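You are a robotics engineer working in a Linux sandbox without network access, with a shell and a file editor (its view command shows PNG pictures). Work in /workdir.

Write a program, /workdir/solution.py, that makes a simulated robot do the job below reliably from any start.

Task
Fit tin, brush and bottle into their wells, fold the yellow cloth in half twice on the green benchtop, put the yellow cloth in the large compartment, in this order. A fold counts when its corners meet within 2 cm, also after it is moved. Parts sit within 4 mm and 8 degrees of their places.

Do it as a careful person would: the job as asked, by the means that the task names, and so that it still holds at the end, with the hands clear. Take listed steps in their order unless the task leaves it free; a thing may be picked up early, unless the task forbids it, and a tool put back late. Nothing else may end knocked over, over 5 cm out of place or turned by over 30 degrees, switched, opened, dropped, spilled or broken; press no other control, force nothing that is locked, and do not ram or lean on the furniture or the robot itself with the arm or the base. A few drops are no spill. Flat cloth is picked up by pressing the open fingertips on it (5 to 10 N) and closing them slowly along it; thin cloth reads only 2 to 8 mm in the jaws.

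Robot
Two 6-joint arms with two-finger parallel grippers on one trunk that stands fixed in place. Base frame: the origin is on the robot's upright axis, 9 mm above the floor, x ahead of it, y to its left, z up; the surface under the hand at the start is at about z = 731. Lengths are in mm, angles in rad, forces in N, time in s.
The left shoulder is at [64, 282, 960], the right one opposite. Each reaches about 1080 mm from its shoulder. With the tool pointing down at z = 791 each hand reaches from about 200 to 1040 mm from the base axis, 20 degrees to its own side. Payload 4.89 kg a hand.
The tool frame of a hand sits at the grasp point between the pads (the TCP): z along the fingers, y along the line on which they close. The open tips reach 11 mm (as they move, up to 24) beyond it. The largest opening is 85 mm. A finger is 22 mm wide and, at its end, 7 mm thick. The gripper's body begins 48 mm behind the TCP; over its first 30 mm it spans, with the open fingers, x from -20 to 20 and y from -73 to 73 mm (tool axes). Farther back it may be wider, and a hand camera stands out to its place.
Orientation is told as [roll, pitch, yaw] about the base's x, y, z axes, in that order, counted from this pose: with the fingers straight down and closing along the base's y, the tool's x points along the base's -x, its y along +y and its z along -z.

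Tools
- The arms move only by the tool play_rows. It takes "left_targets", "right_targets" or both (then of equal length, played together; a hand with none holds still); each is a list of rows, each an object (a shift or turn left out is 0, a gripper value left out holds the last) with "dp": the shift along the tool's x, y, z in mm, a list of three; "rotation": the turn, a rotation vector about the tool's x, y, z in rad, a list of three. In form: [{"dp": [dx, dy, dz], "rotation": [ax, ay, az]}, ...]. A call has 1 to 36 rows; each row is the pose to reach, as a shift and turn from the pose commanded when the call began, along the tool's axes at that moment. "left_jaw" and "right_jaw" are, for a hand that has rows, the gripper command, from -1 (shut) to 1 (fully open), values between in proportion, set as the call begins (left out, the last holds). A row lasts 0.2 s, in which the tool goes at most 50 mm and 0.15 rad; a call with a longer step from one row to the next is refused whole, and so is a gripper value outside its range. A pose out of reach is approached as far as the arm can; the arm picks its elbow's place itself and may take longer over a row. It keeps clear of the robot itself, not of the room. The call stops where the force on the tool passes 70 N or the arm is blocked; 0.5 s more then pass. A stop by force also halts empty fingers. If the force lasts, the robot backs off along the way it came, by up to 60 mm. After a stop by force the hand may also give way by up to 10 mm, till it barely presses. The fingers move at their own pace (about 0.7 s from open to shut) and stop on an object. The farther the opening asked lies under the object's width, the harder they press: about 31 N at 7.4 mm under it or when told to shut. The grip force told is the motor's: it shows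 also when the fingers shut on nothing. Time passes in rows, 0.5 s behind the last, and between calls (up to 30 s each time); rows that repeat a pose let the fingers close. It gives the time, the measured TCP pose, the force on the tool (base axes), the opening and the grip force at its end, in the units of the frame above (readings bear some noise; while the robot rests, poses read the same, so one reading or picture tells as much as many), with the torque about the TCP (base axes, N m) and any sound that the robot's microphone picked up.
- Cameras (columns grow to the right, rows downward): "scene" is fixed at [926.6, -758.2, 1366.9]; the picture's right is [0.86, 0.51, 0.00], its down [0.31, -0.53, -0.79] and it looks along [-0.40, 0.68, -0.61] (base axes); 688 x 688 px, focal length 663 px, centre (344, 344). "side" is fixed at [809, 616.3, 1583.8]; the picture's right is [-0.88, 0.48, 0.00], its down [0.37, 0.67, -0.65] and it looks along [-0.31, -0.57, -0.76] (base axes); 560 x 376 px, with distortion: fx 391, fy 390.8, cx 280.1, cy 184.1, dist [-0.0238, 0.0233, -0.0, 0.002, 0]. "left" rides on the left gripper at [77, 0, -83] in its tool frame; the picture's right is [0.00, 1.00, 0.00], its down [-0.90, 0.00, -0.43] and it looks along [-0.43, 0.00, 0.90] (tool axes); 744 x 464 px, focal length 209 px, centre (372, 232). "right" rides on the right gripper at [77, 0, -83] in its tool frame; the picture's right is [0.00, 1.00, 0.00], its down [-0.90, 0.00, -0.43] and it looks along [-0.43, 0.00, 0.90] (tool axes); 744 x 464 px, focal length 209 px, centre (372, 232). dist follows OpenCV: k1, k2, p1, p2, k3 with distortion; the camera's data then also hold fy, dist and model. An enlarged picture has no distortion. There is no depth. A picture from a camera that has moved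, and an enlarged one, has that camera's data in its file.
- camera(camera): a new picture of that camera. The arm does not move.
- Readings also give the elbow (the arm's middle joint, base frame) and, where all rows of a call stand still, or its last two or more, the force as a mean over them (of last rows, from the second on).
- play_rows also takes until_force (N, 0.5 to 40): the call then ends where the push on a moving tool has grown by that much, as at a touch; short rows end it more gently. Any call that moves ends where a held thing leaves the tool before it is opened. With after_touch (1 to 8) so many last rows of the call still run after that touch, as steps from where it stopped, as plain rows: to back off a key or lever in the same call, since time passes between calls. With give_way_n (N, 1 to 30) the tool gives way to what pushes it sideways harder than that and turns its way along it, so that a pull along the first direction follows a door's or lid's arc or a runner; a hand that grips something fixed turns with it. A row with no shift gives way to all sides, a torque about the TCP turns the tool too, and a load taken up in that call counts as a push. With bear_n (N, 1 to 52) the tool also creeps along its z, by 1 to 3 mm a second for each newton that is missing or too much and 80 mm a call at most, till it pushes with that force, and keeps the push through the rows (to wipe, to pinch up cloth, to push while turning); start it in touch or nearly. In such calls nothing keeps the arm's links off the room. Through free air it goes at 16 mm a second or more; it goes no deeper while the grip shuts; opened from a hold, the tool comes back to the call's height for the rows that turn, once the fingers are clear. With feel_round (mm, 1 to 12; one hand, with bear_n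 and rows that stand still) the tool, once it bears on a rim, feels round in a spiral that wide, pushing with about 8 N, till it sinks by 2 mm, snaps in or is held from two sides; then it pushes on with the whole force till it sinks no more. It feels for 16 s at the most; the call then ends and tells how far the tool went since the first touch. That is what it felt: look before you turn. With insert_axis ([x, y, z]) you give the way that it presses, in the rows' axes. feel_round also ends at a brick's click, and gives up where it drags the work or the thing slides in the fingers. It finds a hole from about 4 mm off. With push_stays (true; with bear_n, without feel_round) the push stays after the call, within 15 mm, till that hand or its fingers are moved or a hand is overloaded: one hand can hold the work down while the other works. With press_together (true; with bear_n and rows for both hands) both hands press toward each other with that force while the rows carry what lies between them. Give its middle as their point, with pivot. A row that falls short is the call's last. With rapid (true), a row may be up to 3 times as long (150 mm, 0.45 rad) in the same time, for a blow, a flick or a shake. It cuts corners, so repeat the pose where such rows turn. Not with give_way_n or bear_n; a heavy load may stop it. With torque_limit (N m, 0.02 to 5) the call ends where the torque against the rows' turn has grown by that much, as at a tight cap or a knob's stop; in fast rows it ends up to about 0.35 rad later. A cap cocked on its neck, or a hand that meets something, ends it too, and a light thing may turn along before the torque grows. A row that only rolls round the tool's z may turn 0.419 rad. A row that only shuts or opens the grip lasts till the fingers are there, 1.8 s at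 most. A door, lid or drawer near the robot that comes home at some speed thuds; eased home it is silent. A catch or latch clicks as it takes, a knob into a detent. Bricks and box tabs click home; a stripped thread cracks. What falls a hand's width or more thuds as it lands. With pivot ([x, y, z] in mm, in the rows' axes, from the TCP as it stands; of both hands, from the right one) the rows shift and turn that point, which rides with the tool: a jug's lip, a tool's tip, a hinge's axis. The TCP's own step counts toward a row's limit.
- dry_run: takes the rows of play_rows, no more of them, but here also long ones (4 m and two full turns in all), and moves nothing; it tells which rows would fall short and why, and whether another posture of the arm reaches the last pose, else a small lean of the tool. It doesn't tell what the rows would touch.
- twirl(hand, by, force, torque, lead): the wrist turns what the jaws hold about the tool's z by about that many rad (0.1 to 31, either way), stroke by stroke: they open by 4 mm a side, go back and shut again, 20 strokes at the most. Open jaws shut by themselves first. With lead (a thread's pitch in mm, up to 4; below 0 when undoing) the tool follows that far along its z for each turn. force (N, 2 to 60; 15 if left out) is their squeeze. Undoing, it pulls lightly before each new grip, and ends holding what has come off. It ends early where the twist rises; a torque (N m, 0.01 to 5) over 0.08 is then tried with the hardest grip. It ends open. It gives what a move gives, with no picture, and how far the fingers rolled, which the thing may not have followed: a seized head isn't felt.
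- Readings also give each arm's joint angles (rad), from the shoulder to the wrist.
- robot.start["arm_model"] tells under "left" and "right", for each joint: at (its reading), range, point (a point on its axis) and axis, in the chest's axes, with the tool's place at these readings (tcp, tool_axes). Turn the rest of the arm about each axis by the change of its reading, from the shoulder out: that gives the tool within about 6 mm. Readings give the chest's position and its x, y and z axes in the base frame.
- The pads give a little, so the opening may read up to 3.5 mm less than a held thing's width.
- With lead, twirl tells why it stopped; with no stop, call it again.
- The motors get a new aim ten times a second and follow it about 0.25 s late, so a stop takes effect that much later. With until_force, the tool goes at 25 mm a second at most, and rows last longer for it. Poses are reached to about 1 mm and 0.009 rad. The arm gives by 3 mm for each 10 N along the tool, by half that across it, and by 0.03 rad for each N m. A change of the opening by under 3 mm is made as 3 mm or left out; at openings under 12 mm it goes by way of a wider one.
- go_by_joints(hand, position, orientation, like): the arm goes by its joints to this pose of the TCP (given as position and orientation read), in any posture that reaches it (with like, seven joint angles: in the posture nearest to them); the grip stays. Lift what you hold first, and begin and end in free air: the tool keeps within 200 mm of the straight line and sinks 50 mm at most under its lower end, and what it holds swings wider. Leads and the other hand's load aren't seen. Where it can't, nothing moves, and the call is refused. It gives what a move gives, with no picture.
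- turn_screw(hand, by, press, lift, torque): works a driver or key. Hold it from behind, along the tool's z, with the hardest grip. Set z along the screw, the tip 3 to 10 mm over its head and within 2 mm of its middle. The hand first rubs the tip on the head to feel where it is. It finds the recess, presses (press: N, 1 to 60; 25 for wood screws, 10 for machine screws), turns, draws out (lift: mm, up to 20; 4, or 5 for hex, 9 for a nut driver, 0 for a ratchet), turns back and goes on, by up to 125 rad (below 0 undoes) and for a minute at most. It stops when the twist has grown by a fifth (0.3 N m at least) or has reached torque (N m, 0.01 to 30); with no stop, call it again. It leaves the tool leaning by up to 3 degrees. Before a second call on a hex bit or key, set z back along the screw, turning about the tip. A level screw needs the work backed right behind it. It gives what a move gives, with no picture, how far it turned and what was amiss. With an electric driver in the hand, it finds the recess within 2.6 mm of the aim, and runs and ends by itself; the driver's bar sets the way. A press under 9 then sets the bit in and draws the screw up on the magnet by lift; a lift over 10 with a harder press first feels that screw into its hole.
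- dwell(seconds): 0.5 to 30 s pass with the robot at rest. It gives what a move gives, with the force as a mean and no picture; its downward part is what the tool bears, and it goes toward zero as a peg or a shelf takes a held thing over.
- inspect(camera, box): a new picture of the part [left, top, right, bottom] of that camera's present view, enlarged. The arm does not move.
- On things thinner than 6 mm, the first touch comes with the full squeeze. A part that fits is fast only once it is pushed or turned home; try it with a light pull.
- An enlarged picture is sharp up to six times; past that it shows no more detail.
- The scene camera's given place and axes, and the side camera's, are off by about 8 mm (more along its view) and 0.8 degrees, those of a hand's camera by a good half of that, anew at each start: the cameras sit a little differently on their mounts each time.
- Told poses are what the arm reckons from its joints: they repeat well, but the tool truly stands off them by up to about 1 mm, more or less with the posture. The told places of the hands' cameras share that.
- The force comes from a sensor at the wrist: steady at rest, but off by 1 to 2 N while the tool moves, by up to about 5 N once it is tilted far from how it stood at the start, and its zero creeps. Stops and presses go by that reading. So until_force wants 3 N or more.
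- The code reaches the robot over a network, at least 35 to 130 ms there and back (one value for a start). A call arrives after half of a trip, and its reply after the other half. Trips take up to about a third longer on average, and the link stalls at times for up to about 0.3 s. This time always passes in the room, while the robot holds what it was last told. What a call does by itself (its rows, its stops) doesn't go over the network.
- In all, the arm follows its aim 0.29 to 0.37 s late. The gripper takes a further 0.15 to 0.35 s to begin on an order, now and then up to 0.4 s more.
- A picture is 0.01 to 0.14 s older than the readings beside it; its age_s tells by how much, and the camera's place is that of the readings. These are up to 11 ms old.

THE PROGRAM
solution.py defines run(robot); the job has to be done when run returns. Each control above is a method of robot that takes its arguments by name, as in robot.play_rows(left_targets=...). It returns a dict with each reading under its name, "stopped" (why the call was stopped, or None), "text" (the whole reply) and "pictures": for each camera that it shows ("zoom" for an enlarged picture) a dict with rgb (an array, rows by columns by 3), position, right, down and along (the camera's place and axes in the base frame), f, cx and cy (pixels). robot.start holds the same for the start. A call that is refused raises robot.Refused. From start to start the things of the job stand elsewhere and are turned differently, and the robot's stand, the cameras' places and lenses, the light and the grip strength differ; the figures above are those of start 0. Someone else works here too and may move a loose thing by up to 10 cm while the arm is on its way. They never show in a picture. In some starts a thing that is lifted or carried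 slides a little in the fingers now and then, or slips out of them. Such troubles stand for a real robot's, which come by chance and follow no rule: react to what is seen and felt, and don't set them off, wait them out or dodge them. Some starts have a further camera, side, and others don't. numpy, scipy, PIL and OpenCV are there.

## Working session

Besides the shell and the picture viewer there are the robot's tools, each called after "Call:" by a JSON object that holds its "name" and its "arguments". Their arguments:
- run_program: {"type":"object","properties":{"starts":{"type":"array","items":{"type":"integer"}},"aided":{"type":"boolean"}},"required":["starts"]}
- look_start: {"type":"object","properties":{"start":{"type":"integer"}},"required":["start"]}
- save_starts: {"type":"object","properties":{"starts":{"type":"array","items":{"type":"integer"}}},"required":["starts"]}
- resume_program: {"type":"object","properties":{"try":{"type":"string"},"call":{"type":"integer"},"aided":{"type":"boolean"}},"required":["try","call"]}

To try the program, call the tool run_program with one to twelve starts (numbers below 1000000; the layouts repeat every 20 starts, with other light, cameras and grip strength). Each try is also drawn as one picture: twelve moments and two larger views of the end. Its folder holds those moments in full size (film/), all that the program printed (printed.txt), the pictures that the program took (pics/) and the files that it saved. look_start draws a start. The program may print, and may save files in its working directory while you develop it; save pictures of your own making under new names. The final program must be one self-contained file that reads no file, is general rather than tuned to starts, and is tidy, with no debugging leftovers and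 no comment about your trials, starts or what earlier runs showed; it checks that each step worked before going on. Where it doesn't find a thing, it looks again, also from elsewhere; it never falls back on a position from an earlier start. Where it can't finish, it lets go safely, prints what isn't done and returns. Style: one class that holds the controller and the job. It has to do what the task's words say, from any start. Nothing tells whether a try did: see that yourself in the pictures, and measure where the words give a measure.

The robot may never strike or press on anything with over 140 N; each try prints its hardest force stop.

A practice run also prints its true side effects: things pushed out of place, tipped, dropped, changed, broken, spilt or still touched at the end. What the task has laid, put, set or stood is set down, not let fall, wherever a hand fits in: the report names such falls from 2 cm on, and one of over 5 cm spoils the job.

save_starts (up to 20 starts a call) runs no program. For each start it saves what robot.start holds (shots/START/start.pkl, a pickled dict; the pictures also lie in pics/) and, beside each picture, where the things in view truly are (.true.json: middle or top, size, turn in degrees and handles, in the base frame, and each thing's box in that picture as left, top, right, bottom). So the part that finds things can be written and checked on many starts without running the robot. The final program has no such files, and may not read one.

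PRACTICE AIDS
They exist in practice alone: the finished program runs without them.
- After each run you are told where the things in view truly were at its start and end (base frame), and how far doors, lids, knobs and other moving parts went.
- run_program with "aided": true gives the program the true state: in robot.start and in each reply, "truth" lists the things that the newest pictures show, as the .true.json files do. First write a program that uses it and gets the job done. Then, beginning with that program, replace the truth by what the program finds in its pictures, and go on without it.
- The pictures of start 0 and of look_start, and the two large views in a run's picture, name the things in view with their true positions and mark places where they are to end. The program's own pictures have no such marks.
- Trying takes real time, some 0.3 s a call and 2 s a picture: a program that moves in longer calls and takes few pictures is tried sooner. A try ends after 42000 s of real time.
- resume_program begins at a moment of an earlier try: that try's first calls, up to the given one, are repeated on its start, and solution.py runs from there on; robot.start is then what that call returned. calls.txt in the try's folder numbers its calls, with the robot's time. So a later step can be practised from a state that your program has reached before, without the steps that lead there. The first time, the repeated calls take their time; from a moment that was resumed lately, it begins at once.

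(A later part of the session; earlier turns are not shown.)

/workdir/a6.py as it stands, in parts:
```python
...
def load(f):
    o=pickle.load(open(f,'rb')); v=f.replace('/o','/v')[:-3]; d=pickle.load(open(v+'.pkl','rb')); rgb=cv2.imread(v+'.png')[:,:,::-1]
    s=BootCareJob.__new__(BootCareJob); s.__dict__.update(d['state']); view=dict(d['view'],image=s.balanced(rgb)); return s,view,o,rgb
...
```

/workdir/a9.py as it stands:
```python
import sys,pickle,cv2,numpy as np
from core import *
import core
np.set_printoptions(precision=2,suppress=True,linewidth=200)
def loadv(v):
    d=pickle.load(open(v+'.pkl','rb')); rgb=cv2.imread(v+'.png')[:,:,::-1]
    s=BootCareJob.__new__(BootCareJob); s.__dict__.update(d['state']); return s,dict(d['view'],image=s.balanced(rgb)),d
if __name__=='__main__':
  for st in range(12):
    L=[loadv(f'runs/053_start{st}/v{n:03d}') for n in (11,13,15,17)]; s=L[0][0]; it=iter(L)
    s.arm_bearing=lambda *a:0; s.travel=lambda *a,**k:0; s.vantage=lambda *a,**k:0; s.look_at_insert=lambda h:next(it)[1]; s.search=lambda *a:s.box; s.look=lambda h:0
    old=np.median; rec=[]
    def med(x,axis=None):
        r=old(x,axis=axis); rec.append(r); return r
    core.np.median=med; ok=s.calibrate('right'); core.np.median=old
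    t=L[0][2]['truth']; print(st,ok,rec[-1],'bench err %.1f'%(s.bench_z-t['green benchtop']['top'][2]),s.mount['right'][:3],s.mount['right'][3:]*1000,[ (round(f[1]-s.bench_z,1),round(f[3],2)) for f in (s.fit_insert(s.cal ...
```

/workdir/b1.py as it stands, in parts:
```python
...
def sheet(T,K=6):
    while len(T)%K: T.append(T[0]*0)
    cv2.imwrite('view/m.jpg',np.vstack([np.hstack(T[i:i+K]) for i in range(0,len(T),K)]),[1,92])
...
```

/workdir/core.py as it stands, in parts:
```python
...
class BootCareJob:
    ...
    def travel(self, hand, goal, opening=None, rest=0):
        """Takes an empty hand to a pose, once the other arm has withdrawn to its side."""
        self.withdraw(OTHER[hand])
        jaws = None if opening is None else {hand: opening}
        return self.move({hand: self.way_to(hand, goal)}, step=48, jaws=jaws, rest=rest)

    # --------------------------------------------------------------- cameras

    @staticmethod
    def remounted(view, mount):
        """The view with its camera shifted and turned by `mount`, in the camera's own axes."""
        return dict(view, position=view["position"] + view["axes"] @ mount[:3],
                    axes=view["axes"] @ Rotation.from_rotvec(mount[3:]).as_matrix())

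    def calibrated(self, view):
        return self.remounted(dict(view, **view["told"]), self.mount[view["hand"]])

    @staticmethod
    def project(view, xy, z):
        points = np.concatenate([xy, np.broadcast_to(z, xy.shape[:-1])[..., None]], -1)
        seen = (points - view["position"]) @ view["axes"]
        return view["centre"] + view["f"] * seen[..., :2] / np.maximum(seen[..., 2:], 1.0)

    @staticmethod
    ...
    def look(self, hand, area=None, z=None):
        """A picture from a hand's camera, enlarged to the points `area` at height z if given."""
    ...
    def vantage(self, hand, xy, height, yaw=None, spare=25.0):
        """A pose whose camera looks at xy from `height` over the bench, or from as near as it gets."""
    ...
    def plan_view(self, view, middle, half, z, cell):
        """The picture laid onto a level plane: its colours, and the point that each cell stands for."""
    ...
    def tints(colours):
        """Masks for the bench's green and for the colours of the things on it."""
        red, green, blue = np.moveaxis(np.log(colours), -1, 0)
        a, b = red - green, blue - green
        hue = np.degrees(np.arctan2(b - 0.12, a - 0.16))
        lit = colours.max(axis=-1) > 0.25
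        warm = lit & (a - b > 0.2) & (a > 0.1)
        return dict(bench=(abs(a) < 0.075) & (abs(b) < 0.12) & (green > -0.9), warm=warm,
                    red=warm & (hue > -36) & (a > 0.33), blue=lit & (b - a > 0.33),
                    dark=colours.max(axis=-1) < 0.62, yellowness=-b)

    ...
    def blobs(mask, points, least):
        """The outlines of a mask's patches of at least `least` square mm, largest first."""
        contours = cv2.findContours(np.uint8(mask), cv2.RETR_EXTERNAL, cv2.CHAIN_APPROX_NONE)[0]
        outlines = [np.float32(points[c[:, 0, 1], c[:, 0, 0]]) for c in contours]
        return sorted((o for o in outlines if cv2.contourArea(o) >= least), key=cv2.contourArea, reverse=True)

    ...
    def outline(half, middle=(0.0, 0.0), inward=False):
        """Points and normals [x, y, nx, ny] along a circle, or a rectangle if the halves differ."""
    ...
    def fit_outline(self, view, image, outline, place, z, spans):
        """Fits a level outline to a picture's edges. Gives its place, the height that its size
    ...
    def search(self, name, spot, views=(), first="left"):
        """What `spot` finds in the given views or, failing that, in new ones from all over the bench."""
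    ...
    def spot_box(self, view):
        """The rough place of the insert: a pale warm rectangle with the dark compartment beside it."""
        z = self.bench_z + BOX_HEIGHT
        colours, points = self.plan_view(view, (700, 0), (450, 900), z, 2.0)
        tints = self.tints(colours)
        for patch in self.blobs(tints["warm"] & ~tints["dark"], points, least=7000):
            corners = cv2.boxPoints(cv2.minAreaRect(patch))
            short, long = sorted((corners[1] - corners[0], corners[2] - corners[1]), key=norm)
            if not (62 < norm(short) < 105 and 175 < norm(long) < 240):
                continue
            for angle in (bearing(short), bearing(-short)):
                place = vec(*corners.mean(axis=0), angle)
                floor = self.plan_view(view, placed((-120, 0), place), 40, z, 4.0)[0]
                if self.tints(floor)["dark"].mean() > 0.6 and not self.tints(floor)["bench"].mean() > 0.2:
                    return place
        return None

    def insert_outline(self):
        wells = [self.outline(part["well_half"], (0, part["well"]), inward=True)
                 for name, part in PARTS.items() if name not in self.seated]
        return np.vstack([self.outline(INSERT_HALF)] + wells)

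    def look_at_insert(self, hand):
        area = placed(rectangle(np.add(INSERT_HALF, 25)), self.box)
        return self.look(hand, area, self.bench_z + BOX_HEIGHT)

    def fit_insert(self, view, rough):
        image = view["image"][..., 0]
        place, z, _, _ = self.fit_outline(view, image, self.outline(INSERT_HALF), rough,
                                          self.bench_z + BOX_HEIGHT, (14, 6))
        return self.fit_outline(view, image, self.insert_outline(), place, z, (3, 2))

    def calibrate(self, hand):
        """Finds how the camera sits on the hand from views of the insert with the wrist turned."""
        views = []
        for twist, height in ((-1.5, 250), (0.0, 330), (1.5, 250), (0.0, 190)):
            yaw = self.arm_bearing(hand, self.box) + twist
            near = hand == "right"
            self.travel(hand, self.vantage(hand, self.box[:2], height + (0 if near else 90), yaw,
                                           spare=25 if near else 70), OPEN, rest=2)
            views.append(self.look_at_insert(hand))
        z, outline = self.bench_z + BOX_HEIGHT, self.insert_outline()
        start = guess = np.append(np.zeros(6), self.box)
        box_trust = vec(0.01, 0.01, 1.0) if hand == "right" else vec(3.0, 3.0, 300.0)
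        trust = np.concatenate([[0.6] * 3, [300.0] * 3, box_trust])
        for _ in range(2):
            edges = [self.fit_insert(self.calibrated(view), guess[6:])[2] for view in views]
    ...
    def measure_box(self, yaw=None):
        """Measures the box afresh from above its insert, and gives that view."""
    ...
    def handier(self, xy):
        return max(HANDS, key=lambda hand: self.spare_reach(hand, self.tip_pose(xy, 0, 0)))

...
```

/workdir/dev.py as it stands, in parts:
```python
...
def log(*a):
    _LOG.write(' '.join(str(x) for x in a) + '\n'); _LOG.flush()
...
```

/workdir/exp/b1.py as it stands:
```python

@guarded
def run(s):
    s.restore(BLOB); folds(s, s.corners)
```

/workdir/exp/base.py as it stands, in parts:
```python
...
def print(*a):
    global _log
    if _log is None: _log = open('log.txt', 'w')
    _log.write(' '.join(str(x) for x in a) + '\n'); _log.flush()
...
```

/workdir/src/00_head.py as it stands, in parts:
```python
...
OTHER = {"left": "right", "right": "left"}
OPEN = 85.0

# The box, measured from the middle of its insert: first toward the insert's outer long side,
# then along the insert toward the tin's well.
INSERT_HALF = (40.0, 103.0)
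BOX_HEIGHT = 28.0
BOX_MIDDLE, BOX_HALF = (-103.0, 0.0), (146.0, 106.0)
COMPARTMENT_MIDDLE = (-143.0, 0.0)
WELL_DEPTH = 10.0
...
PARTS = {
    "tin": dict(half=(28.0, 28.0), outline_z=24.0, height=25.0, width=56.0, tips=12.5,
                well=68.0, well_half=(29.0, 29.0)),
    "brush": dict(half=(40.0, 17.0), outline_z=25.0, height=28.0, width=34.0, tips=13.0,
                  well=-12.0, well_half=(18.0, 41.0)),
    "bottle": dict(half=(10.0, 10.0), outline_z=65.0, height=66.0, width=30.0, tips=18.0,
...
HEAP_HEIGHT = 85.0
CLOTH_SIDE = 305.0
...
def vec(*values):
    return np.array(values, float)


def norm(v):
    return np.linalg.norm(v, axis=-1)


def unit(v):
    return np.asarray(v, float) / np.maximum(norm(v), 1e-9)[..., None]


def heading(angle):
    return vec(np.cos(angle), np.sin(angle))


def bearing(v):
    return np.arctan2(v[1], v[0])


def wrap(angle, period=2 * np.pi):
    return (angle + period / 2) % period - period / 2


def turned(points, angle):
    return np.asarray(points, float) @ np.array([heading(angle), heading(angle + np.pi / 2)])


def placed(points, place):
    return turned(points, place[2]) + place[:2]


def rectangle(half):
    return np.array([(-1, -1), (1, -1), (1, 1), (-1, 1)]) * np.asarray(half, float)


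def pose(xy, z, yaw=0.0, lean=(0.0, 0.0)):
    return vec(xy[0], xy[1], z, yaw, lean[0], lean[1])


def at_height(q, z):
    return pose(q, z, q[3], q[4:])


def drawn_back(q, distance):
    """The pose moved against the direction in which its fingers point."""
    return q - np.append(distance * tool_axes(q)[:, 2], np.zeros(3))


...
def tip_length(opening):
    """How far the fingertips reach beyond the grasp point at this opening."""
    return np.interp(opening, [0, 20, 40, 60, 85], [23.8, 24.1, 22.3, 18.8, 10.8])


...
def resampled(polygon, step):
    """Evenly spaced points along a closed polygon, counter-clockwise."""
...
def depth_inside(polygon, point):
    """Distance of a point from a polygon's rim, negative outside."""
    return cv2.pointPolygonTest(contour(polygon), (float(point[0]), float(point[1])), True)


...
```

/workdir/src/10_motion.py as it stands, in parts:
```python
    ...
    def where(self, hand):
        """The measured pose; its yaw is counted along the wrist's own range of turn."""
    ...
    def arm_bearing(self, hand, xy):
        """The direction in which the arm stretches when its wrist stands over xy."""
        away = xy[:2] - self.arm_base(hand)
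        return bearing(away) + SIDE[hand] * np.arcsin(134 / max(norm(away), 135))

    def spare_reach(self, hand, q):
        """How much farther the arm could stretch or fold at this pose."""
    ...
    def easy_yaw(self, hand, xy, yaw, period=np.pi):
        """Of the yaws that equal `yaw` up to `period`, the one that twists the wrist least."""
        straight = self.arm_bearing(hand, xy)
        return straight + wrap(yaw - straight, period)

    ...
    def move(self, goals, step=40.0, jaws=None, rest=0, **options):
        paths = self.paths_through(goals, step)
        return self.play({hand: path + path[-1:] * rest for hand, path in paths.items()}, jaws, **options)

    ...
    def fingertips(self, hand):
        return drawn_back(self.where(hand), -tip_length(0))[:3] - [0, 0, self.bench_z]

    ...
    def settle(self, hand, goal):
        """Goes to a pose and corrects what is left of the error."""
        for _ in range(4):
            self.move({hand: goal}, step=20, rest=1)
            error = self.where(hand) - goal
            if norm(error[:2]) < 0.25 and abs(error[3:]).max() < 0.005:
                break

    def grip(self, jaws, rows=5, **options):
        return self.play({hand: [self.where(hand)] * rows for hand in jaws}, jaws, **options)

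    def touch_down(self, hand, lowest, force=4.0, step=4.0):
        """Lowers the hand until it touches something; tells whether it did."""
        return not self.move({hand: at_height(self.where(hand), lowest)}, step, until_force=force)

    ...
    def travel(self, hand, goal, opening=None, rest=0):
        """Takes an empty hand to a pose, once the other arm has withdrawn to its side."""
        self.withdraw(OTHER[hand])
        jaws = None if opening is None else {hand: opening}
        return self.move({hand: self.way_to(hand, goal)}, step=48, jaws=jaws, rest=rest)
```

```bash
cd /workdir && cat > b5.py <<'EOF'
from a9 import *
import glob
rows=[]
for f in sorted(glob.glob('runs/0[345][37]_start*/v00[23].png'))+sorted(glob.glob('runs/014_start*/v00[23].png')):
    s,view,d=loadv(f[:-4]); t=d['truth']; z=t['green benchtop']['top'][2]; out=[]
    for key,half,h in (('boot brush',22,26),('yellow cloth',60,15),('red balm tin',30,25),('insert',20,28)):
        if key=='insert':
            a=np.radians(t['green benchtop']['yaw']+90); c=vec(*t['black care box']['centre'][:2])+103*heading(a)
        else: c=vec(*t[key]['centre'][:2])
        col,p=s.plan_view(view,c,half,z+h,2.0); T=s.tints(col); m=T['warm']&~T['dark'] if 'tin' not in key else T['red']
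        if m.mean()<0.4: out+=[np.nan]*6; continue
        r,g,b=np.log(col[m]).T; hue=np.degrees(np.arctan2(b-g-0.12,r-g-0.16)); out+=[*np.percentile(hue,[10,50,90]),np.median(r-g),np.median(b-g),np.median(g)]
    rows.append(out)
R=np.array(rows).reshape(len(rows),4,6)
for i,n in enumerate(('brush','cloth','tin','insert')): print(n,(~np.isnan(R[:,i,0])).sum()); print(np.nanpercentile(R[:,i],[0,10,50,90,100],axis=0))
print(np.nanpercentile(R[:,0,3]-R[:,3,3],[0,10,50,100]), np.nanpercentile(R[:,0,1]-R[:,3,1],[0,10,50,100]), np.nanpercentile(R[:,0,1]-R[:,1,1],[0,10,50,100]))
EOF
python3 b5.py
```

```text
brush 88
[[-76.67 -68.83 -67.81   0.32  -0.47  -0.5 ]
 [-70.61 -62.99 -61.46   0.37  -0.38  -0.49]
 [-60.95 -55.92 -52.6    0.42  -0.25  -0.25]
 [-53.21 -46.74 -44.8    0.47  -0.17  -0.07]
 [-46.96 -40.05 -36.67   0.48  -0.13  -0.  ]]
cloth 88
[[-86.15 -85.39 -83.63   0.23  -1.31  -0.31]
 [-82.75 -80.99 -78.21   0.31  -0.99  -0.22]
 [-77.94 -75.58 -71.68   0.37  -0.68  -0.08]
 [-73.04 -70.55 -65.69   0.41  -0.49   0.06]
 [-70.97 -68.15 -64.27   0.48  -0.37   0.12]]
tin 57
[[-33.33 -29.51 -26.87   0.53  -0.26  -1.04]
 [-31.86 -26.69 -22.98   0.71  -0.22  -0.98]
 [-25.52 -14.37 -11.15   0.87  -0.03  -0.84]
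 [-10.79   2.23   6.43   0.95   0.15  -0.59]
 [ -6.4    4.48   8.54   1.05   0.17  -0.42]]
insert 80
[[-74.32 -73.53 -72.17   0.24  -0.31  -0.32]
 [-71.34 -70.21 -68.38   0.25  -0.18  -0.21]
 [-64.07 -61.66 -59.59   0.29  -0.12  -0.02]
 [-51.44 -49.75 -48.1    0.34  -0.07   0.14]
 [-46.91 -43.81 -41.27   0.36  -0.05   0.23]]
[0.05 0.08 0.13 0.2 ] [-12.45 -10.14   7.21  19.94] [ 6.83 13.   21.15 36.04]
```

```bash
cd /workdir && rm -rf src_old_053 && cp -r src src_old_053 && cat > src/40_parts.py <<'EOF'

    # --------------------------------------------------------- finding the parts

    def box_outline(self, margin=0.0):
        return placed(rectangle(np.add(BOX_HALF, margin)) + BOX_MIDDLE, self.box)

    def insert_top(self, margin=0.0):
        return placed(rectangle(np.add(INSERT_HALF, margin)), self.box)

    def well(self, name):
        return vec(*placed((0, PARTS[name]["well"]), self.box), self.box[2] + np.pi / 2)

    def ground(self, xy):
        """The height of the insert, the compartment's floor or the bench, whichever lies at xy."""
        if depth_inside(self.insert_top(3), xy) > 0:
            return INSERT_HEIGHT
        return FLOOR_HEIGHT if depth_inside(self.box_outline(), xy) > 0 else 0.0

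    def cloth_patches(self, colours, points, share):
        """The outlines of the large patches on the bench that are at least `share` as yellow as the yellowest."""
        tints = self.tints(colours)
        warm = tints["warm"] & ~tints["red"] & self.region(self.bench, points) & ~self.region(self.insert_top(), points)
        levels = np.sort(tints["yellowness"][warm & ~tints["dark"]])[::-1]
        count = int(5000 / (points[1, 0, 0] - points[0, 0, 0]) ** 2)
        if len(levels) <= count:
            return []
        yellow = warm & (tints["yellowness"] > share * max(levels[count], 0.42))
        return self.blobs(ndimage.binary_opening(yellow), points, least=5000)

    def part_mask(self, name, colours, points):
        """The cells of a part's colour. The brush's wood is warm like cloth and insert, but redder."""
        tints = self.tints(colours)
        if name != "brush":
            return tints["red" if name == "tin" else "blue"]
        wood, insert = tints["warm"] & ~tints["red"], self.region(self.insert_top(8), points)
        wood &= ~insert | (tints["redness"] > np.percentile(np.append(tints["redness"][wood & insert], 1), 40) + 0.06)
        for patch in self.cloth_patches(colours, points, 0.72):
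            wood &= ~ndimage.binary_dilation(self.region(patch, points), iterations=2)
        return wood

    def spot_part(self, name, view, near=None):
        """The rough place of a part in a view, by its colour and shape. A poorer likeness will do
        `near` the place where it is known to be."""
        part, cell = PARTS[name], 2.0
        middle, half, foot, best = (*BENCH_AREA, 0, 0.58) if near is None else (near[:2], 150, self.ground(near), 0.3)
        colours, points = self.plan_view(view, middle, half, self.bench_z + foot + part["outline_z"], cell)
        mask, allowed = np.float32(self.part_mask(name, colours, points)), self.region(self.bench, points)
        offsets, found = np.dstack(np.mgrid[-28:29, -28:29]) * cell, None
        for angle in np.arange(0, np.pi, np.pi / 18) if name == "brush" else (0.0,):
            beyond = (abs(turned(offsets, -angle)) - part["half"]).max(axis=-1) if name == "brush" \
                else norm(offsets) - part["half"][0]
            inner, ring = beyond < -1, (beyond > 3) & (beyond < 12)
            score = cv2.filter2D(mask, -1, inner / inner.sum() - 0.9 * ring / ring.sum()) * allowed
            if score.max() > best:
                best, found = score.max(), vec(*points[np.unravel_index(score.argmax(), score.shape)], angle)
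        self.best = best
        return found
EOF
python3 - <<'EOF'
import re
p='/workdir/src/00_head.py'; t=open(p).read()
t=t.replace('BOX_HEIGHT = 28.0\n','INSERT_HEIGHT, FLOOR_HEIGHT = 28.0, 4.0\n').replace('OPEN = 85.0\n','OPEN = 85.0\nBENCH_AREA = ((700.0, 0.0), (450.0, 900.0))  # middle and half size of the area in which things are looked for\n')
open(p,'w').write(t)
for f in ('30_survey','50_spread','60_fold'):
    p=f'/workdir/src/{f}.py'; t=open(p).read().replace('BOX_HEIGHT','INSERT_HEIGHT'); open(p,'w').write(t)
p='/workdir/src/20_camera.py'; t=open(p).read()
t=t.replace('yellowness=-b)','redness=a, yellowness=-b)')
t=t.replace('''    @staticmethod
    def tints(''','''    @staticmethod
    def region(polygon, points):
        """The mask of a plan view's cells that lie within a polygon."""
        cells = (polygon - points[0, 0]) / (points[1, 1] - points[0, 0])
        return cv2.fillPoly(np.zeros(points.shape[:2], np.uint8), [np.int32(np.round(cells[:, ::-1]))], 1) > 0

    @staticmethod
    def tints(''')
open(p,'w').write(t)
p='/workdir/src/30_survey.py'; t=open(p).read()
t=t.replace('''        image = view["image"][..., 0]
        place, z, _, _ = self.fit_outline(view, image, self.outline(INSERT_HALF), rough,
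                                          self.bench_z + INSERT_HEIGHT, (14, 6))
        return self.fit_outline(view, image, self.insert_outline(), place, z, (3, 2))
''','''        image, z = view["image"][..., 0], self.bench_z + INSERT_HEIGHT
        starts = [self.fit_outline(view, image, self.outline(INSERT_HALF), rough, z, (14, 6))[:2],
                  self.fit_outline(view, image, self.insert_outline(), rough, z, (7,))[:2]]
        return max((self.fit_outline(view, image, self.insert_outline(), *start, (3, 2)) for start in starts),
                   key=lambda fit: fit[3])
''').replace('((-1.5, 250), (0.0, 330), (1.5, 250), (0.0, 190))','((-1.5, 290), (0.0, 330), (1.5, 290), (0.0, 190))').replace('''        area = placed(rectangle(np.add(INSERT_HALF, 25)), self.box)
        return self.look(hand, area, self.bench_z + INSERT_HEIGHT)''','''        return self.look(hand, self.insert_top(25), self.bench_z + INSERT_HEIGHT)''').replace('self.plan_view(view, (700, 0), (450, 900), z, 2.0)','self.plan_view(view, *BENCH_AREA, z, 2.0)').replace('(0 if near else 90)','(0 if near else 70)')
open(p,'w').write(t)
EOF
cat src/*.py > core.py; python3 a9.py
cat > b6.py <<'EOF'
from a9 import *
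import glob
K=dict(tin='red balm tin',brush='boot brush',bottle='small oil bottle'); S={k:[] for k in K}
for f in sorted(glob.glob('runs/0[345][37]_start*/v00[23].png'))+sorted(glob.glob('runs/014_start*/v00[23].png')):
    s,view,d=loadv(f[:-4]); t=d['truth']; b=t['green benchtop']; s.bench_z=b['top'][2]; a=np.radians(b['yaw']+90)
    s.bench=placed(rectangle((345,610)),vec(*b['top'][:2],a)); s.box=vec(*(vec(*t['black care box']['centre'][:2])+103*heading(a)),a)
    for n,k in K.items():
        p=s.spot_part(n,view); e=None if p is None else norm(p[:2]-t[k]['centre'][:2])
        if e is None or e>25: print(f[5:-4],n,None if e is None else round(e),round(s.best,2), '' if e is None else round(norm(p[:2]-s.box[:2])), end=' | ')
        else: S[n].append(s.best)
print({n:np.percentile(v,[0,10,50]) for n,v in S.items()})
for f in sorted(glob.glob('runs/0[345][37]_start*/v01[1357].png')):
    s,view,d=loadv(f[:-4]); t=d['truth']; p=s.spot_part('brush',view,s.box)
    if p is not None and norm(p[:2]-t['boot brush']['centre'][:2])>20: print('well',f,round(s.best,2),round(norm(p[:2]-s.box[:2])))
EOF
python3 b6.py
```

```text
0 True [0.13 0.08 0.13 0.15] bench err 0.1 [ 5.71 -2.21 -5.05] [4.19 7.49 3.68] [((28.3), (0.93)), ((27.8), (1.0)), ((28.0), (0.99)), ((28.0), (1.0))]
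1 True [0.15 0.09 0.15 0.07] bench err 0.0 [-1.64 -1.41 -2.17] [3.2  0.28 0.47] [((28.0), (0.94)), ((28.2), (1.0)), ((28.1), (0.93)), ((27.9), (1.0))]
2 True [0.11 0.1  0.1  0.09] bench err 0.4 [-3.78 -2.82 -8.02] [-5.43  6.7   3.05] [((27.7), (0.97)), ((28.3), (1.0)), ((27.9), (0.95)), ((28.1), (1.0))]
3 True [0.17 0.08 0.18 0.09] bench err -0.5 [-2.22 -5.64  6.34] [-1.76 -0.73  0.32] [((28.1), (0.93)), ((28.2), (1.0)), ((28.2), (0.88)), ((27.9), (1.0))]
4 True [0.26 0.1  0.08 0.09] bench err 0.3 [-0.37  1.54  1.35] [ 5.6  -8.44 -2.55] [((28.1), (0.89)), ((28.0), (0.93)), ((27.9), (1.0)), ((27.9), (0.91))]
5 True [0.12 0.08 0.16 0.09] bench err 0.2 [-3.88  5.8  11.77] [-4.4  -1.86 -4.  ] [((28.3), (0.91)), ((28.2), (1.0)), ((28.2), (0.85)), ((27.9), (1.0))]
6 True [0.1  0.07 0.1  0.11] bench err -0.3 [-1.62  2.11 -2.9 ] [  1.51   2.15 -11.35] [((28.0), (0.94)), ((28.0), (1.0)), ((28.1), (0.91)), ((28.0), (1.0))]
7 True [0.13 0.1  0.15 0.11] bench err 0.4 [0.29 1.59 0.11] [-2.38  6.46  6.13] [((28.4), (0.91)), ((28.3), (1.0)), ((27.9), (0.92)), ((27.9), (1.0))]
8 True [0.08 0.06 0.09 0.11] bench err -0.9 [-3.87 -0.47  6.61] [ 2.62 -4.03 -2.47] [((28.0), (0.94)), ((27.9), (1.0)), ((28.0), (0.91)), ((28.0), (1.0))]
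9 True [0.1  0.1  0.11 0.08] bench err -0.6 [-0.99 -2.98 -7.78] [-3.18  2.55  1.33] [((27.9), (0.95)), ((28.3), (1.0)), ((28.2), (0.96)), ((27.9), (1.0))]
10 True [0.11 0.09 0.13 0.08] bench err 0.5 [0.14 0.6  1.4 ] [-0.05 -3.25 -1.28] [((28.2), (0.93)), ((28.2), (1.0)), ((28.3), (0.9)), ((27.8), (1.0))]
11 True [0.1  0.07 0.13 0.08] bench err 0.1 [ 1.28  0.33 -0.27] [-11.94  -2.97  -1.97] [((28.1), (0.94)), ((27.9), (1.0)), ((28.3), (0.9)), ((27.9), (1.0))]
037_start0/v003 tin 27 0.94 753 | 037_start0/v003 bottle 70 0.93 510 | 037_start1/v003 bottle 60 0.94 583 | 037_start14/v002 bottle 45 0.91 524 | 037_start14/v003 brush 1147 0.82 386 | 037_start2/v002 brush 287 0.84 483 | 037_start3/v003 tin None 0.58  | 037_start3/v003 brush 238 0.7 709 | 037_start3/v003 bottle None 0.58  | 037_start4/v003 bottle 49 0.93 489 | 037_start5/v003 tin None 0.58  | 037_start5/v003 bottle None 0.58  | 037_start6/v003 tin None 0.58  | 037_start6/v003 brush 203 0.75 663 | 037_start6/v003 bottle 69 0.94 490 | 037_start7/v003 tin None 0.58  | 043_start0/v003 tin 27 0.95 753 | 043_start0/v003 bottle 70 0.93 510 | 043_start11/v003 tin None 0.58  | 043_start11/v003 bottle 69 0.92 566 | 043_start16/v003 tin None 0.58  | 043_start16/v003 bottle 70 0.92 566 | 043_start17/v003 tin None 0.58  | 043_start17/v003 bottle 64 0.95 485 | 043_start18/v003 bottle 50 0.96 670 | 043_start3/v003 tin None 0.58  | 043_start3/v003 brush 238 0.7 709 | 043_start3/v003 bottle None 0.58  | 043_start5/v003 tin None 0.58  | 043_start5/v003 bottle None 0.58  | 043_start7/v003 tin None 0.58  | 053_start0/v003 tin 27 0.95 753 | 053_start0/v003 bottle 70 0.93 510 | 053_start1/v003 bottle 60 0.93 583 | 053_start11/v003 tin None 0.58  | 053_start11/v003 bottle 69 0.92 566 | 053_start2/v002 brush 287 0.84 483 | 053_start3/v003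 tin None 0.58  | 053_start3/v003 bottle None 0.58  | 053_start4/v003 tin None 0.58  | 053_start4/v003 bottle 49 0.93 489 | 053_start5/v003 tin None 0.58  | 053_start5/v003 bottle None 0.58  | 053_start6/v003 tin None 0.58  | 053_start6/v003 brush 203 0.75 663 | 053_start6/v003 bottle 69 0.94 490 | 053_start7/v003 tin None 0.58  | 014_start0/v003 tin 27 0.95 753 | 014_start0/v003 bottle 70 0.93 510 | 014_start1/v003 bottle 60 0.93 583 | 014_start2/v002 brush 287 0.84 483 | 014_start3/v003 tin None 0.58  | 014_start3/v003 brush 238 0.7 709 | 014_start3/v003 bottle None 0.58  | 014_start4/v003 tin None 0.58  | 014_start4/v003 bottle 49 0.93 489 | 014_start5/v003 tin None 0.58  | 014_start5/v003 bottle None 0.58  | 014_start6/v003 tin None 0.58  | 014_start6/v003 brush 199 0.71 680 | 014_start6/v003 bottle 69 0.93 490 | 014_start7/v003 tin None 0.58  | {'tin': array([0.61, 0.67, 0.89]), 'brush': array([0.65, 0.8 , 0.93]), 'bottle': array([0.91, 0.94, 0.97])}
well runs/043_start10/v011.png 0.59 12
well runs/043_start10/v013.png 0.82 12
well runs/053_start10/v011.png 0.6 12
well runs/053_start10/v013.png 0.81 12
```

```bash
cd /workdir && cat > b7.py <<'EOF'
from a9 import *
T=[]
for f in ('037_start14/v003','037_start2/v002','037_start3/v003','037_start6/v003','053_start10/v013','053_start10/v011'):
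    s,view,d=loadv('runs/'+f); t=d['truth']; b=t['green benchtop']; s.bench_z=b['top'][2]; a=np.radians(b['yaw']+90)
    s.bench=placed(rectangle((345,610)),vec(*b['top'][:2],a)); s.box=vec(*(vec(*t['black care box']['centre'][:2])+103*heading(a)),a)
    p=s.spot_part('brush',view,s.box if 'v01' in f else None); im=cv2.imread('runs/'+f+'.png')
    cv2.polylines(im,[np.int32(s.project(view,placed(rectangle((40,17)),p),s.bench_z+25))],True,(255,0,0)); T.append(cv2.resize(im,(560,350)))
cv2.imwrite('view/m.jpg',np.vstack([np.hstack(T[:3]),np.hstack(T[3:])]))
EOF
python3 b7.py
```

```text
(no output)
```

View /workdir/view/m.jpg

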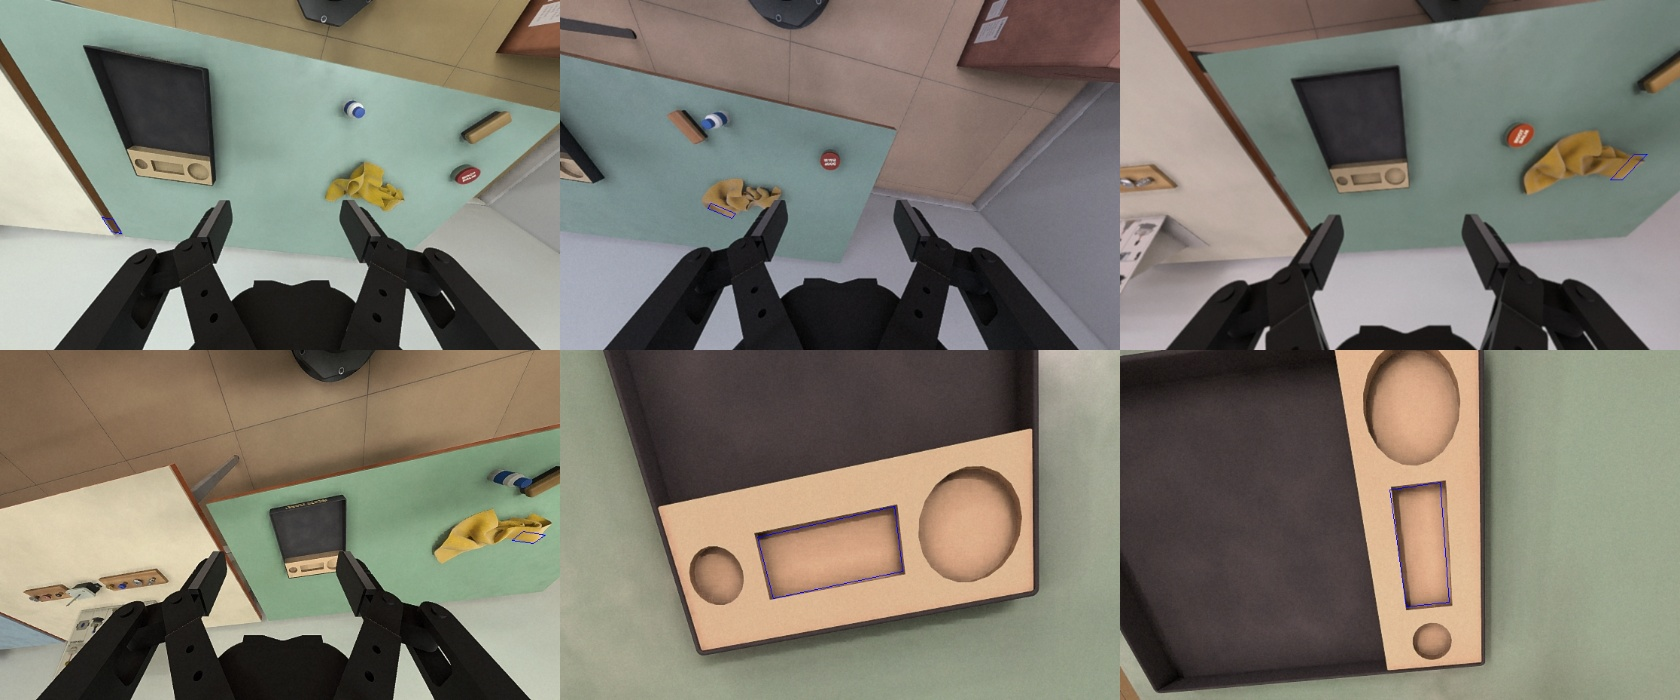

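```bash
cd /workdir && cat > src/40_parts.py <<'EOF'

    # ------------------------------------------------------- finding the parts

    def box_outline(self, margin=0.0):
        return placed(rectangle(np.add(BOX_HALF, margin)) + BOX_MIDDLE, self.box)

    def insert_top(self, margin=0.0):
        return placed(rectangle(np.add(INSERT_HALF, margin)), self.box)

    def well(self, name):
        return vec(*placed((0, PARTS[name]["well"]), self.box), self.box[2] + np.pi / 2)

    def ground(self, xy):
        """The height of the insert, the compartment's floor or the bench, whichever lies at xy."""
        if depth_inside(self.insert_top(3), xy) > 0:
            return INSERT_HEIGHT
        return FLOOR_HEIGHT if depth_inside(self.box_outline(), xy) > 0 else 0.0

    def cloth_patches(self, colours, points, share):
        """The outlines of the large patches on the bench that are at least `share` as yellow as the yellowest."""
        tints = self.tints(colours)
        warm = tints["warm"] & ~tints["red"] & self.region(self.bench, points) & ~self.region(self.insert_top(2), points)
        levels = np.sort(tints["yellowness"][warm & ~tints["dark"]])[::-1]
        count = int(5000 / (points[1, 0, 0] - points[0, 0, 0]) ** 2)
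        if len(levels) <= count:
            return []
        yellow = warm & (tints["yellowness"] > share * max(levels[count], 0.42))
        return self.blobs(ndimage.binary_opening(yellow), points, least=5000)

    def part_mask(self, name, colours, points):
        """The cells of a part's colour. The brush's wood is warm like cloth and insert, but redder."""
        tints = self.tints(colours)
        if name != "brush":
            return tints["red" if name == "tin" else "blue"]
        wood, insert = tints["warm"] & ~tints["red"], self.region(self.insert_top(8), points)
        wood &= ~insert | (tints["redness"] > np.percentile(np.append(tints["redness"][wood & insert], 1), 40) + 0.06)
        for patch in self.cloth_patches(colours, points, 0.72):
            wood &= ~ndimage.binary_dilation(self.region(patch, points), iterations=2)
        return wood

    def spot_part(self, name, view, near=None):
        """The rough place of a part in a view, by its colour and shape. It has to stand free and show
        clearly, unless it is looked for `near` the place where it should be."""
        part, cell = PARTS[name], 2.0
        middle, half, foot, best = (*BENCH_AREA, 0, 0.58) if near is None else (near[:2], 150, self.ground(near), 0.3)
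        colours, points = self.plan_view(view, middle, half, self.bench_z + foot + part["outline_z"], cell)
        mask = self.part_mask(name, colours, points)
        if near is None:
            for patch in self.blobs(self.tints(colours)["warm"] & self.region(self.bench, points), points, least=7000):
                mask &= ~self.region(patch, points) | (cv2.contourArea(patch) > CLOTH_SIDE ** 2)
        allowed = ndimage.binary_erosion(self.region(self.bench, points), iterations=10)
        allowed &= ~self.tints(self.plan_view(view, middle, half, self.bench_z + foot, cell)[0])["bench"]
        offsets, found = np.dstack(np.mgrid[-28:29, -28:29]) * cell, None
        for angle in np.arange(0, np.pi, np.pi / 18) if name == "brush" else (0.0,):
            beyond = (abs(turned(offsets, -angle)) - part["half"]).max(axis=-1) if name == "brush" \
                else norm(offsets) - part["half"][0]
            inner, ring = beyond < -1, (beyond > 3) & (beyond < 12)
            score = cv2.filter2D(np.float32(mask), -1, inner / inner.sum() - 0.9 * ring / ring.sum()) * allowed
            if score.max() > best:
                best, found = score.max(), vec(*points[np.unravel_index(score.argmax(), score.shape)], angle)
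        return found

    def note_parts(self, view):
        for name in PARTS:
            found = None if name in self.seated else self.spot_part(name, view)
            if found is not None:
                self.places[name] = found

    def take_stock(self):
        """Notes from above where the loose parts and the crumpled cloth lie."""
        self.travel("left", self.vantage("left", placed((-130, 450), self.box), 450), OPEN, rest=1)
        view = self.look("left")
        self.note_parts(view)
        self.heap = self.search("the cloth", self.spot_cloth, [view])[::4]

    def obstacles(self, but):
        """Points [x, y, height] along the rims of everything on the bench but one part."""
        rims = [(resampled(self.box_outline(), 8), INSERT_HEIGHT), (resampled(self.insert_top(), 8), INSERT_HEIGHT),
                (self.heap, HEAP_HEIGHT)]
        for name, part in PARTS.items():
            shape = self.outline((max(part["half"][0], part["width"] / 2), part["width"] / 2))[:, :2]
            if name in self.seated:
                rims.append((placed(shape, self.well(name)), INSERT_HEIGHT - WELL_DEPTH + part["height"]))
            elif name != but and name in self.places:
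                rims.append((placed(shape, self.places[name]), part["height"]))
        return np.vstack([np.column_stack([points, np.full(len(points), height)]) for points, height in rims])

    def finger_room(self, name, xy, yaw):
        """The least gap between the open hand, about to take a part, and the things around it."""
        things = self.obstacles(name)
        over_tips = things[:, 2] - self.ground(xy) - PARTS[name]["tips"]
        hand_half = np.column_stack([np.full(len(things), 14.0),
                                     PARTS[name]["width"] / 2 + np.interp(over_tips, [15, 60], [18, 42])])
        beyond = abs(turned(things[:, :2] - xy, -yaw)) - hand_half
        return beyond.max(axis=1)[over_tips > -3].min(initial=35.0)

    def grasp_yaw(self, hand, name, place):
        if name == "brush":
            return self.easy_yaw(hand, place, place[2])
        straight = self.arm_bearing(hand, place)
        return straight + max(np.arange(-1.5, 1.6, 0.15),
                              key=lambda twist: self.finger_room(name, place[:2], straight + twist) - 3 * abs(twist))

    def look_at_part(self, hand, name, place):
        return self.look(hand, rectangle((65, 65)) + place[:2], self.bench_z + self.ground(place) + PARTS[name]["outline_z"])

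    def locate(self, name):
        """Brings the camera of a hand that can take a part straight over it. Gives that hand."""
        for _ in range(8):
            if name not in self.places:
                self.places[name] = self.search("the " + name, lambda view: self.spot_part(name, view))
            rough = self.places[name]
            hand = "right" if self.spare_reach("right", pose(rough, self.bench_z + 135)) > 25 else self.handier(rough)
            self.travel(hand, self.vantage(hand, rough[:2], 215 + self.ground(rough), self.grasp_yaw(hand, name, rough), 5),
                        OPEN, rest=2)
            view = self.look(hand)
            self.note_parts(view)
            self.places[name] = self.spot_part(name, view, rough)
            if self.places[name] is None:
                del self.places[name]
            elif norm((self.places[name] - rough)[:2]) < 12:
                return hand
        raise RuntimeError(f"the {name} could not be located")

    def fit_part(self, name, view, rough, foot):
        """The exact place of a part that stands upright at the height `foot`, or None if it does not."""
        part, image = PARTS[name], view["image"]
        shade = image[..., 2] - image[..., 0] if name == "bottle" else image[..., 0] - image[..., 1]
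        expected = self.bench_z + foot + part["outline_z"]
        place, z, _, share = self.fit_outline(view, shade, self.outline(part["half"]), rough, expected, (8, 4, 2))
        return place if share > 0.6 and abs(z - expected) < 6 else None

    def lying_place(self, name, view, rough):
        """For a bottle or brush that has fallen over, where to grip it and the direction of its foot; else None."""
        colours, points = self.plan_view(view, rough[:2], 60, self.bench_z + self.ground(rough) + 22, 1.0)
        patches = self.blobs(self.part_mask(name, colours, points), points, least=120)
        if name == "bottle" and len(patches) > 1:
            label, cap = (extent(patch)[0] for patch in patches[:2])
            return vec(*(label + 0.25 * (cap - label)), bearing(label - cap))
        if name == "brush" and patches:
            wood, across, along = extent(patches[0])
            if norm(across) < 22 and norm(along) > 70:
                foot = min((unit(across), -unit(across)),
                           key=lambda way: colours[norm(points - wood - 13 * way) < 5].mean())
                return vec(*wood, bearing(foot))
        return None

    # ------------------------------------------------------- fitting the parts

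    def holds(self, hand, width):
        return abs(self.opening(hand) - width + 1) < 3.5

    def take(self, hand, name, place, yaw, width, tips):
        """Grips a part with the fingertips `tips` over the ground, unless a last look shows that it is
        no longer there. Tells whether it is held."""
        part, ground = PARTS[name], self.bench_z + self.ground(place)
        opening = min(width + 16, OPEN)
        over = pose(place, ground + part["height"] + 12 + tip_length(opening), yaw)
        before = self.look(hand)
        self.move({hand: [at_height(over, self.where(hand)[2]), over]}, jaws={hand: opening})
        self.settle(hand, over)
        top = ground + (part["outline_z"] if tips == part["tips"] else 22)
        was, now = (self.part_mask(name, *self.plan_view(view, place[:2], 45, top, 1.0)) for view in (before, self.look(hand)))
        if (was & now).sum() > 0.72 * was.sum() and not self.touch_down(hand, ground + tips + tip_length(width), force=6):
            self.grip({hand: 0}, rows=6)
            if self.holds(hand, width):
                return True
        self.let_go(hand, width)
        return False

    def let_go(self, hand, width):
        self.grip({hand: min(max(width, self.opening(hand)) + 10, OPEN)})
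        self.move({hand: drawn_back(self.where(hand), 60)}, step=20)

    def clear_height(self, name, start, end):
        """How high a carried part's foot has to be on the way from start to end."""
        things = self.obstacles(name)
        share = np.clip((things[:, :2] - start) @ (end - start) / max(norm(end - start) ** 2, 1), 0, 1)
        distance = norm(things[:, :2] - start - share[:, None] * (end - start))
        below = np.interp(distance, [60, 61, 110, 111], [0, 45, 70, 500])
        return max((things[:, 2] - below).max(), 0) + CARRYING_HEIGHT

    def lowest_way(self, hand, name, goal):
        """The poses that carry a part to over `goal` as near the bench as the things on it allow."""
        start = self.where(hand)
        routes = [[start, goal]]
        for share in (0.0, 0.3, 0.6, 0.85, 1.0):
            for aside in (-180, -110, 110, 180):
                via = start + (goal - start) * share
                via[:2] += aside * turned(unit((goal - start)[:2]), np.pi / 2)
                if depth_inside(self.bench, via) > 70 and self.spare_reach(hand, via) > 30:
                    routes.append([start, via, goal])

        def lifted(route):
            stops = np.vstack([route[0]] + [np.linspace(a, b, int(norm((b - a)[:2]) / 30) + 2)[1:]
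                                            for a, b in zip(route, route[1:])])
            legs = [self.clear_height(name, a[:2], b[:2]) for a, b in zip(stops, stops[1:])]
            stops[:, 2] = goal[2] + np.maximum(legs[:1] + legs, legs + legs[-1:])
            return stops

        return min(map(lifted, routes), key=lambda way: np.sum((way[:, 2] - goal[2] + 10) ** 2))

    def carry(self, hand, name, goal):
        """Carries a part to over `goal`, a pose at which its foot would stand on the bench. Before it is
        raised over anything, the hand feels whether it has slid down. Tells whether it got there."""
        way, width = self.lowest_way(hand, name, goal), self.opening(hand) + 1
        low = way[:, 2] < goal[2] + CARRYING_HEIGHT + 1
        for i, leg in enumerate(np.split(way, np.flatnonzero(low[:-1] & ~low[1:]) + 1)):
            if i and self.touch_down(hand, goal[2] + 5):
                return False
            if not (self.move({hand: leg}, step=30, until_force=8) and self.holds(hand, width)):
                return False
        return True

    def bare_spot(self, name, near, hands, room):
        """The spot nearest to `near` that these hands reach and that has `room` around it."""
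        things = self.obstacles(name)[:, :2]

        def merit(xy):
            reach = min(self.spare_reach(hand, pose(xy, self.bench_z + 135)) for hand in hands)
            free = min(norm(things - xy).min(), depth_inside(self.bench, xy), -depth_inside(self.box_outline(), xy))
            return min(reach, free, room) - 0.02 * norm(xy - near[:2])

        return max((vec(x, y) for x in range(360, 900, 25) for y in range(-600, 400, 25)), key=merit)

    def set_aside(self, hand, name, standing):
        """Sets a held part on a bare spot that the right hand reaches. At the height `standing` of the
        hand, its foot is level with the bench."""
        here, width = self.where(hand), PARTS[name]["width"]
        spot = self.bare_spot(name, here, {hand, "right"}, 110)
        yaw = self.easy_yaw(hand, spot, self.arm_bearing("right", spot)) if name == "brush" else here[3]
        self.carry(hand, name, pose(spot, standing, yaw))
        if self.holds(hand, width):
            self.touch_down(hand, standing - 4)

    def stand_up(self, hand, name, lying):
        """Takes a fallen part to a bare spot and turns it upright there."""
        width, straight = PARTS[name]["lying_width"], self.arm_bearing(hand, lying)
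        if not self.take(hand, name, lying, straight + np.clip(wrap(lying[2] - straight), -2.9, 2.9), width, 6):
            return
        spot = self.bare_spot(name, lying, [hand], 160)
        straight = self.arm_bearing(hand, spot)
        yaw = straight + np.copysign(2.2, self.where(hand)[3] - straight)

        def leaning(height, lean):
            return drawn_back(pose(spot, self.bench_z + height, yaw, lean * heading(yaw)), tip_length(width) - 9)

        if self.carry(hand, name, leaning(15, 0)):
            self.touch_down(hand, leaning(12, 0)[2])
            self.grip({hand: min(width + 8, OPEN)})
            self.move({hand: leaning(17, 0.5)}, until_force=15)
            self.grip({hand: 0})
            if self.move({hand: [leaning(40, 0.5), leaning(52, 0.5 - np.pi / 2)]}, until_force=15):
                self.touch_down(hand, self.bench_z + 15)
        self.places[name] = vec(*self.fingertips(hand)[:2], yaw)
        self.let_go(hand, width)

    def lower_into_well(self, name, standing):
        """Brings the part in the right hand to its well and lowers it in; failing that, sets it down again."""
        width, well = PARTS[name]["width"], self.well(name)
        goal = pose(well, standing, self.easy_yaw("right", well, well[2]))
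        floor = standing + INSERT_HEIGHT - WELL_DEPTH
        if self.carry("right", name, goal):
            self.settle("right", at_height(goal, floor + WELL_DEPTH + 12))
            self.touch_down("right", floor - 4, step=2.5)
            if self.where("right")[2] > floor + 3 and self.holds("right", width):
                self.grip({"right": 0}, bear_n=8, feel_round=5)
            if self.where("right")[2] < floor + 6:
                return
        if self.holds("right", width) and depth_inside(self.box_outline(45), self.where("right")) > 0:
            self.set_aside("right", name, max(standing, self.where("right")[2] - INSERT_HEIGHT))
        elif self.holds("right", width):
            self.touch_down("right", standing - 4)

    def sits_in_well(self, name):
        well, foot = self.well(name), INSERT_HEIGHT - WELL_DEPTH
        self.travel("right", self.vantage("right", well[:2], 215 + foot, self.easy_yaw("right", well, well[2])), OPEN, rest=2)
        place = self.fit_part(name, self.look_at_part("right", name, well), well, foot)
        return place is not None and norm((place - well)[:2]) < 2.5

    def fit_into_well(self, name):
        part = PARTS[name]
        for _ in range(10):
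            self.measure_box()
            if name in self.places and norm((self.places[name] - self.well(name))[:2]) < 25 and self.sits_in_well(name):
                self.seated.append(name)
                return
            hand = self.locate(name)
            rough = self.places[name]
            view, foot = self.look_at_part(hand, name, rough), self.ground(rough)
            lying, exact = self.lying_place(name, view, rough), self.fit_part(name, view, rough, foot)
            place = rough if exact is None else exact
            if lying is not None:
                self.stand_up(hand, name, lying)
            elif self.take(hand, name, place, self.grasp_yaw(hand, name, place), part["width"],
                           4 if exact is None and name != "bottle" else part["tips"]):
                standing = self.where(hand)[2] - foot
                if hand == "right" and (exact is not None or foot == 0):
                    self.lower_into_well(name, standing)
                else:
                    self.set_aside(hand, name, standing + (WELL_DEPTH if exact is None else 0))
                self.places[name] = self.where(hand)[[0, 1, 3]]
                self.let_go(hand, part["width"])
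        raise RuntimeError(f"the {name} would not go into its well")
EOF
```

```text
(no output)
```

```bash
cd /workdir && git status >/dev/null 2>&1; cat > b8.py <<'EOF'
import a6,sys,cv2,numpy as np
from b1 import sheet
T=[]
for f in sys.argv[1:]:
    s,view,o,rgb=a6.load('runs/'+f+'.pk'); im=np.ascontiguousarray(rgb[:,:,::-1])
    p=s.project(view,o['outline'],s.bench_z+3); cv2.polylines(im,[np.int32(p)],True,(255,0,0),1)
    m=np.int32(p.mean(0)); r=int(np.ptp(p,axis=0).max()*0.7); im=cv2.getRectSubPix(im,(2*r,2*r),(float(m[0]),float(m[1]))); im=cv2.resize(im,(380,380),interpolation=cv2.INTER_AREA)
    cv2.putText(im,f,(2,12),0,0.45,(0,0,255),1); T.append(im)
sheet(T,4)
EOF
python3 b8.py 053_start7/o477 053_start7/o855 053_start0/o589 043_start5/o665 053_start4/o349 053_start11/o385 043_start16/o472 043_start17/o355
```

```text
(no output)
```

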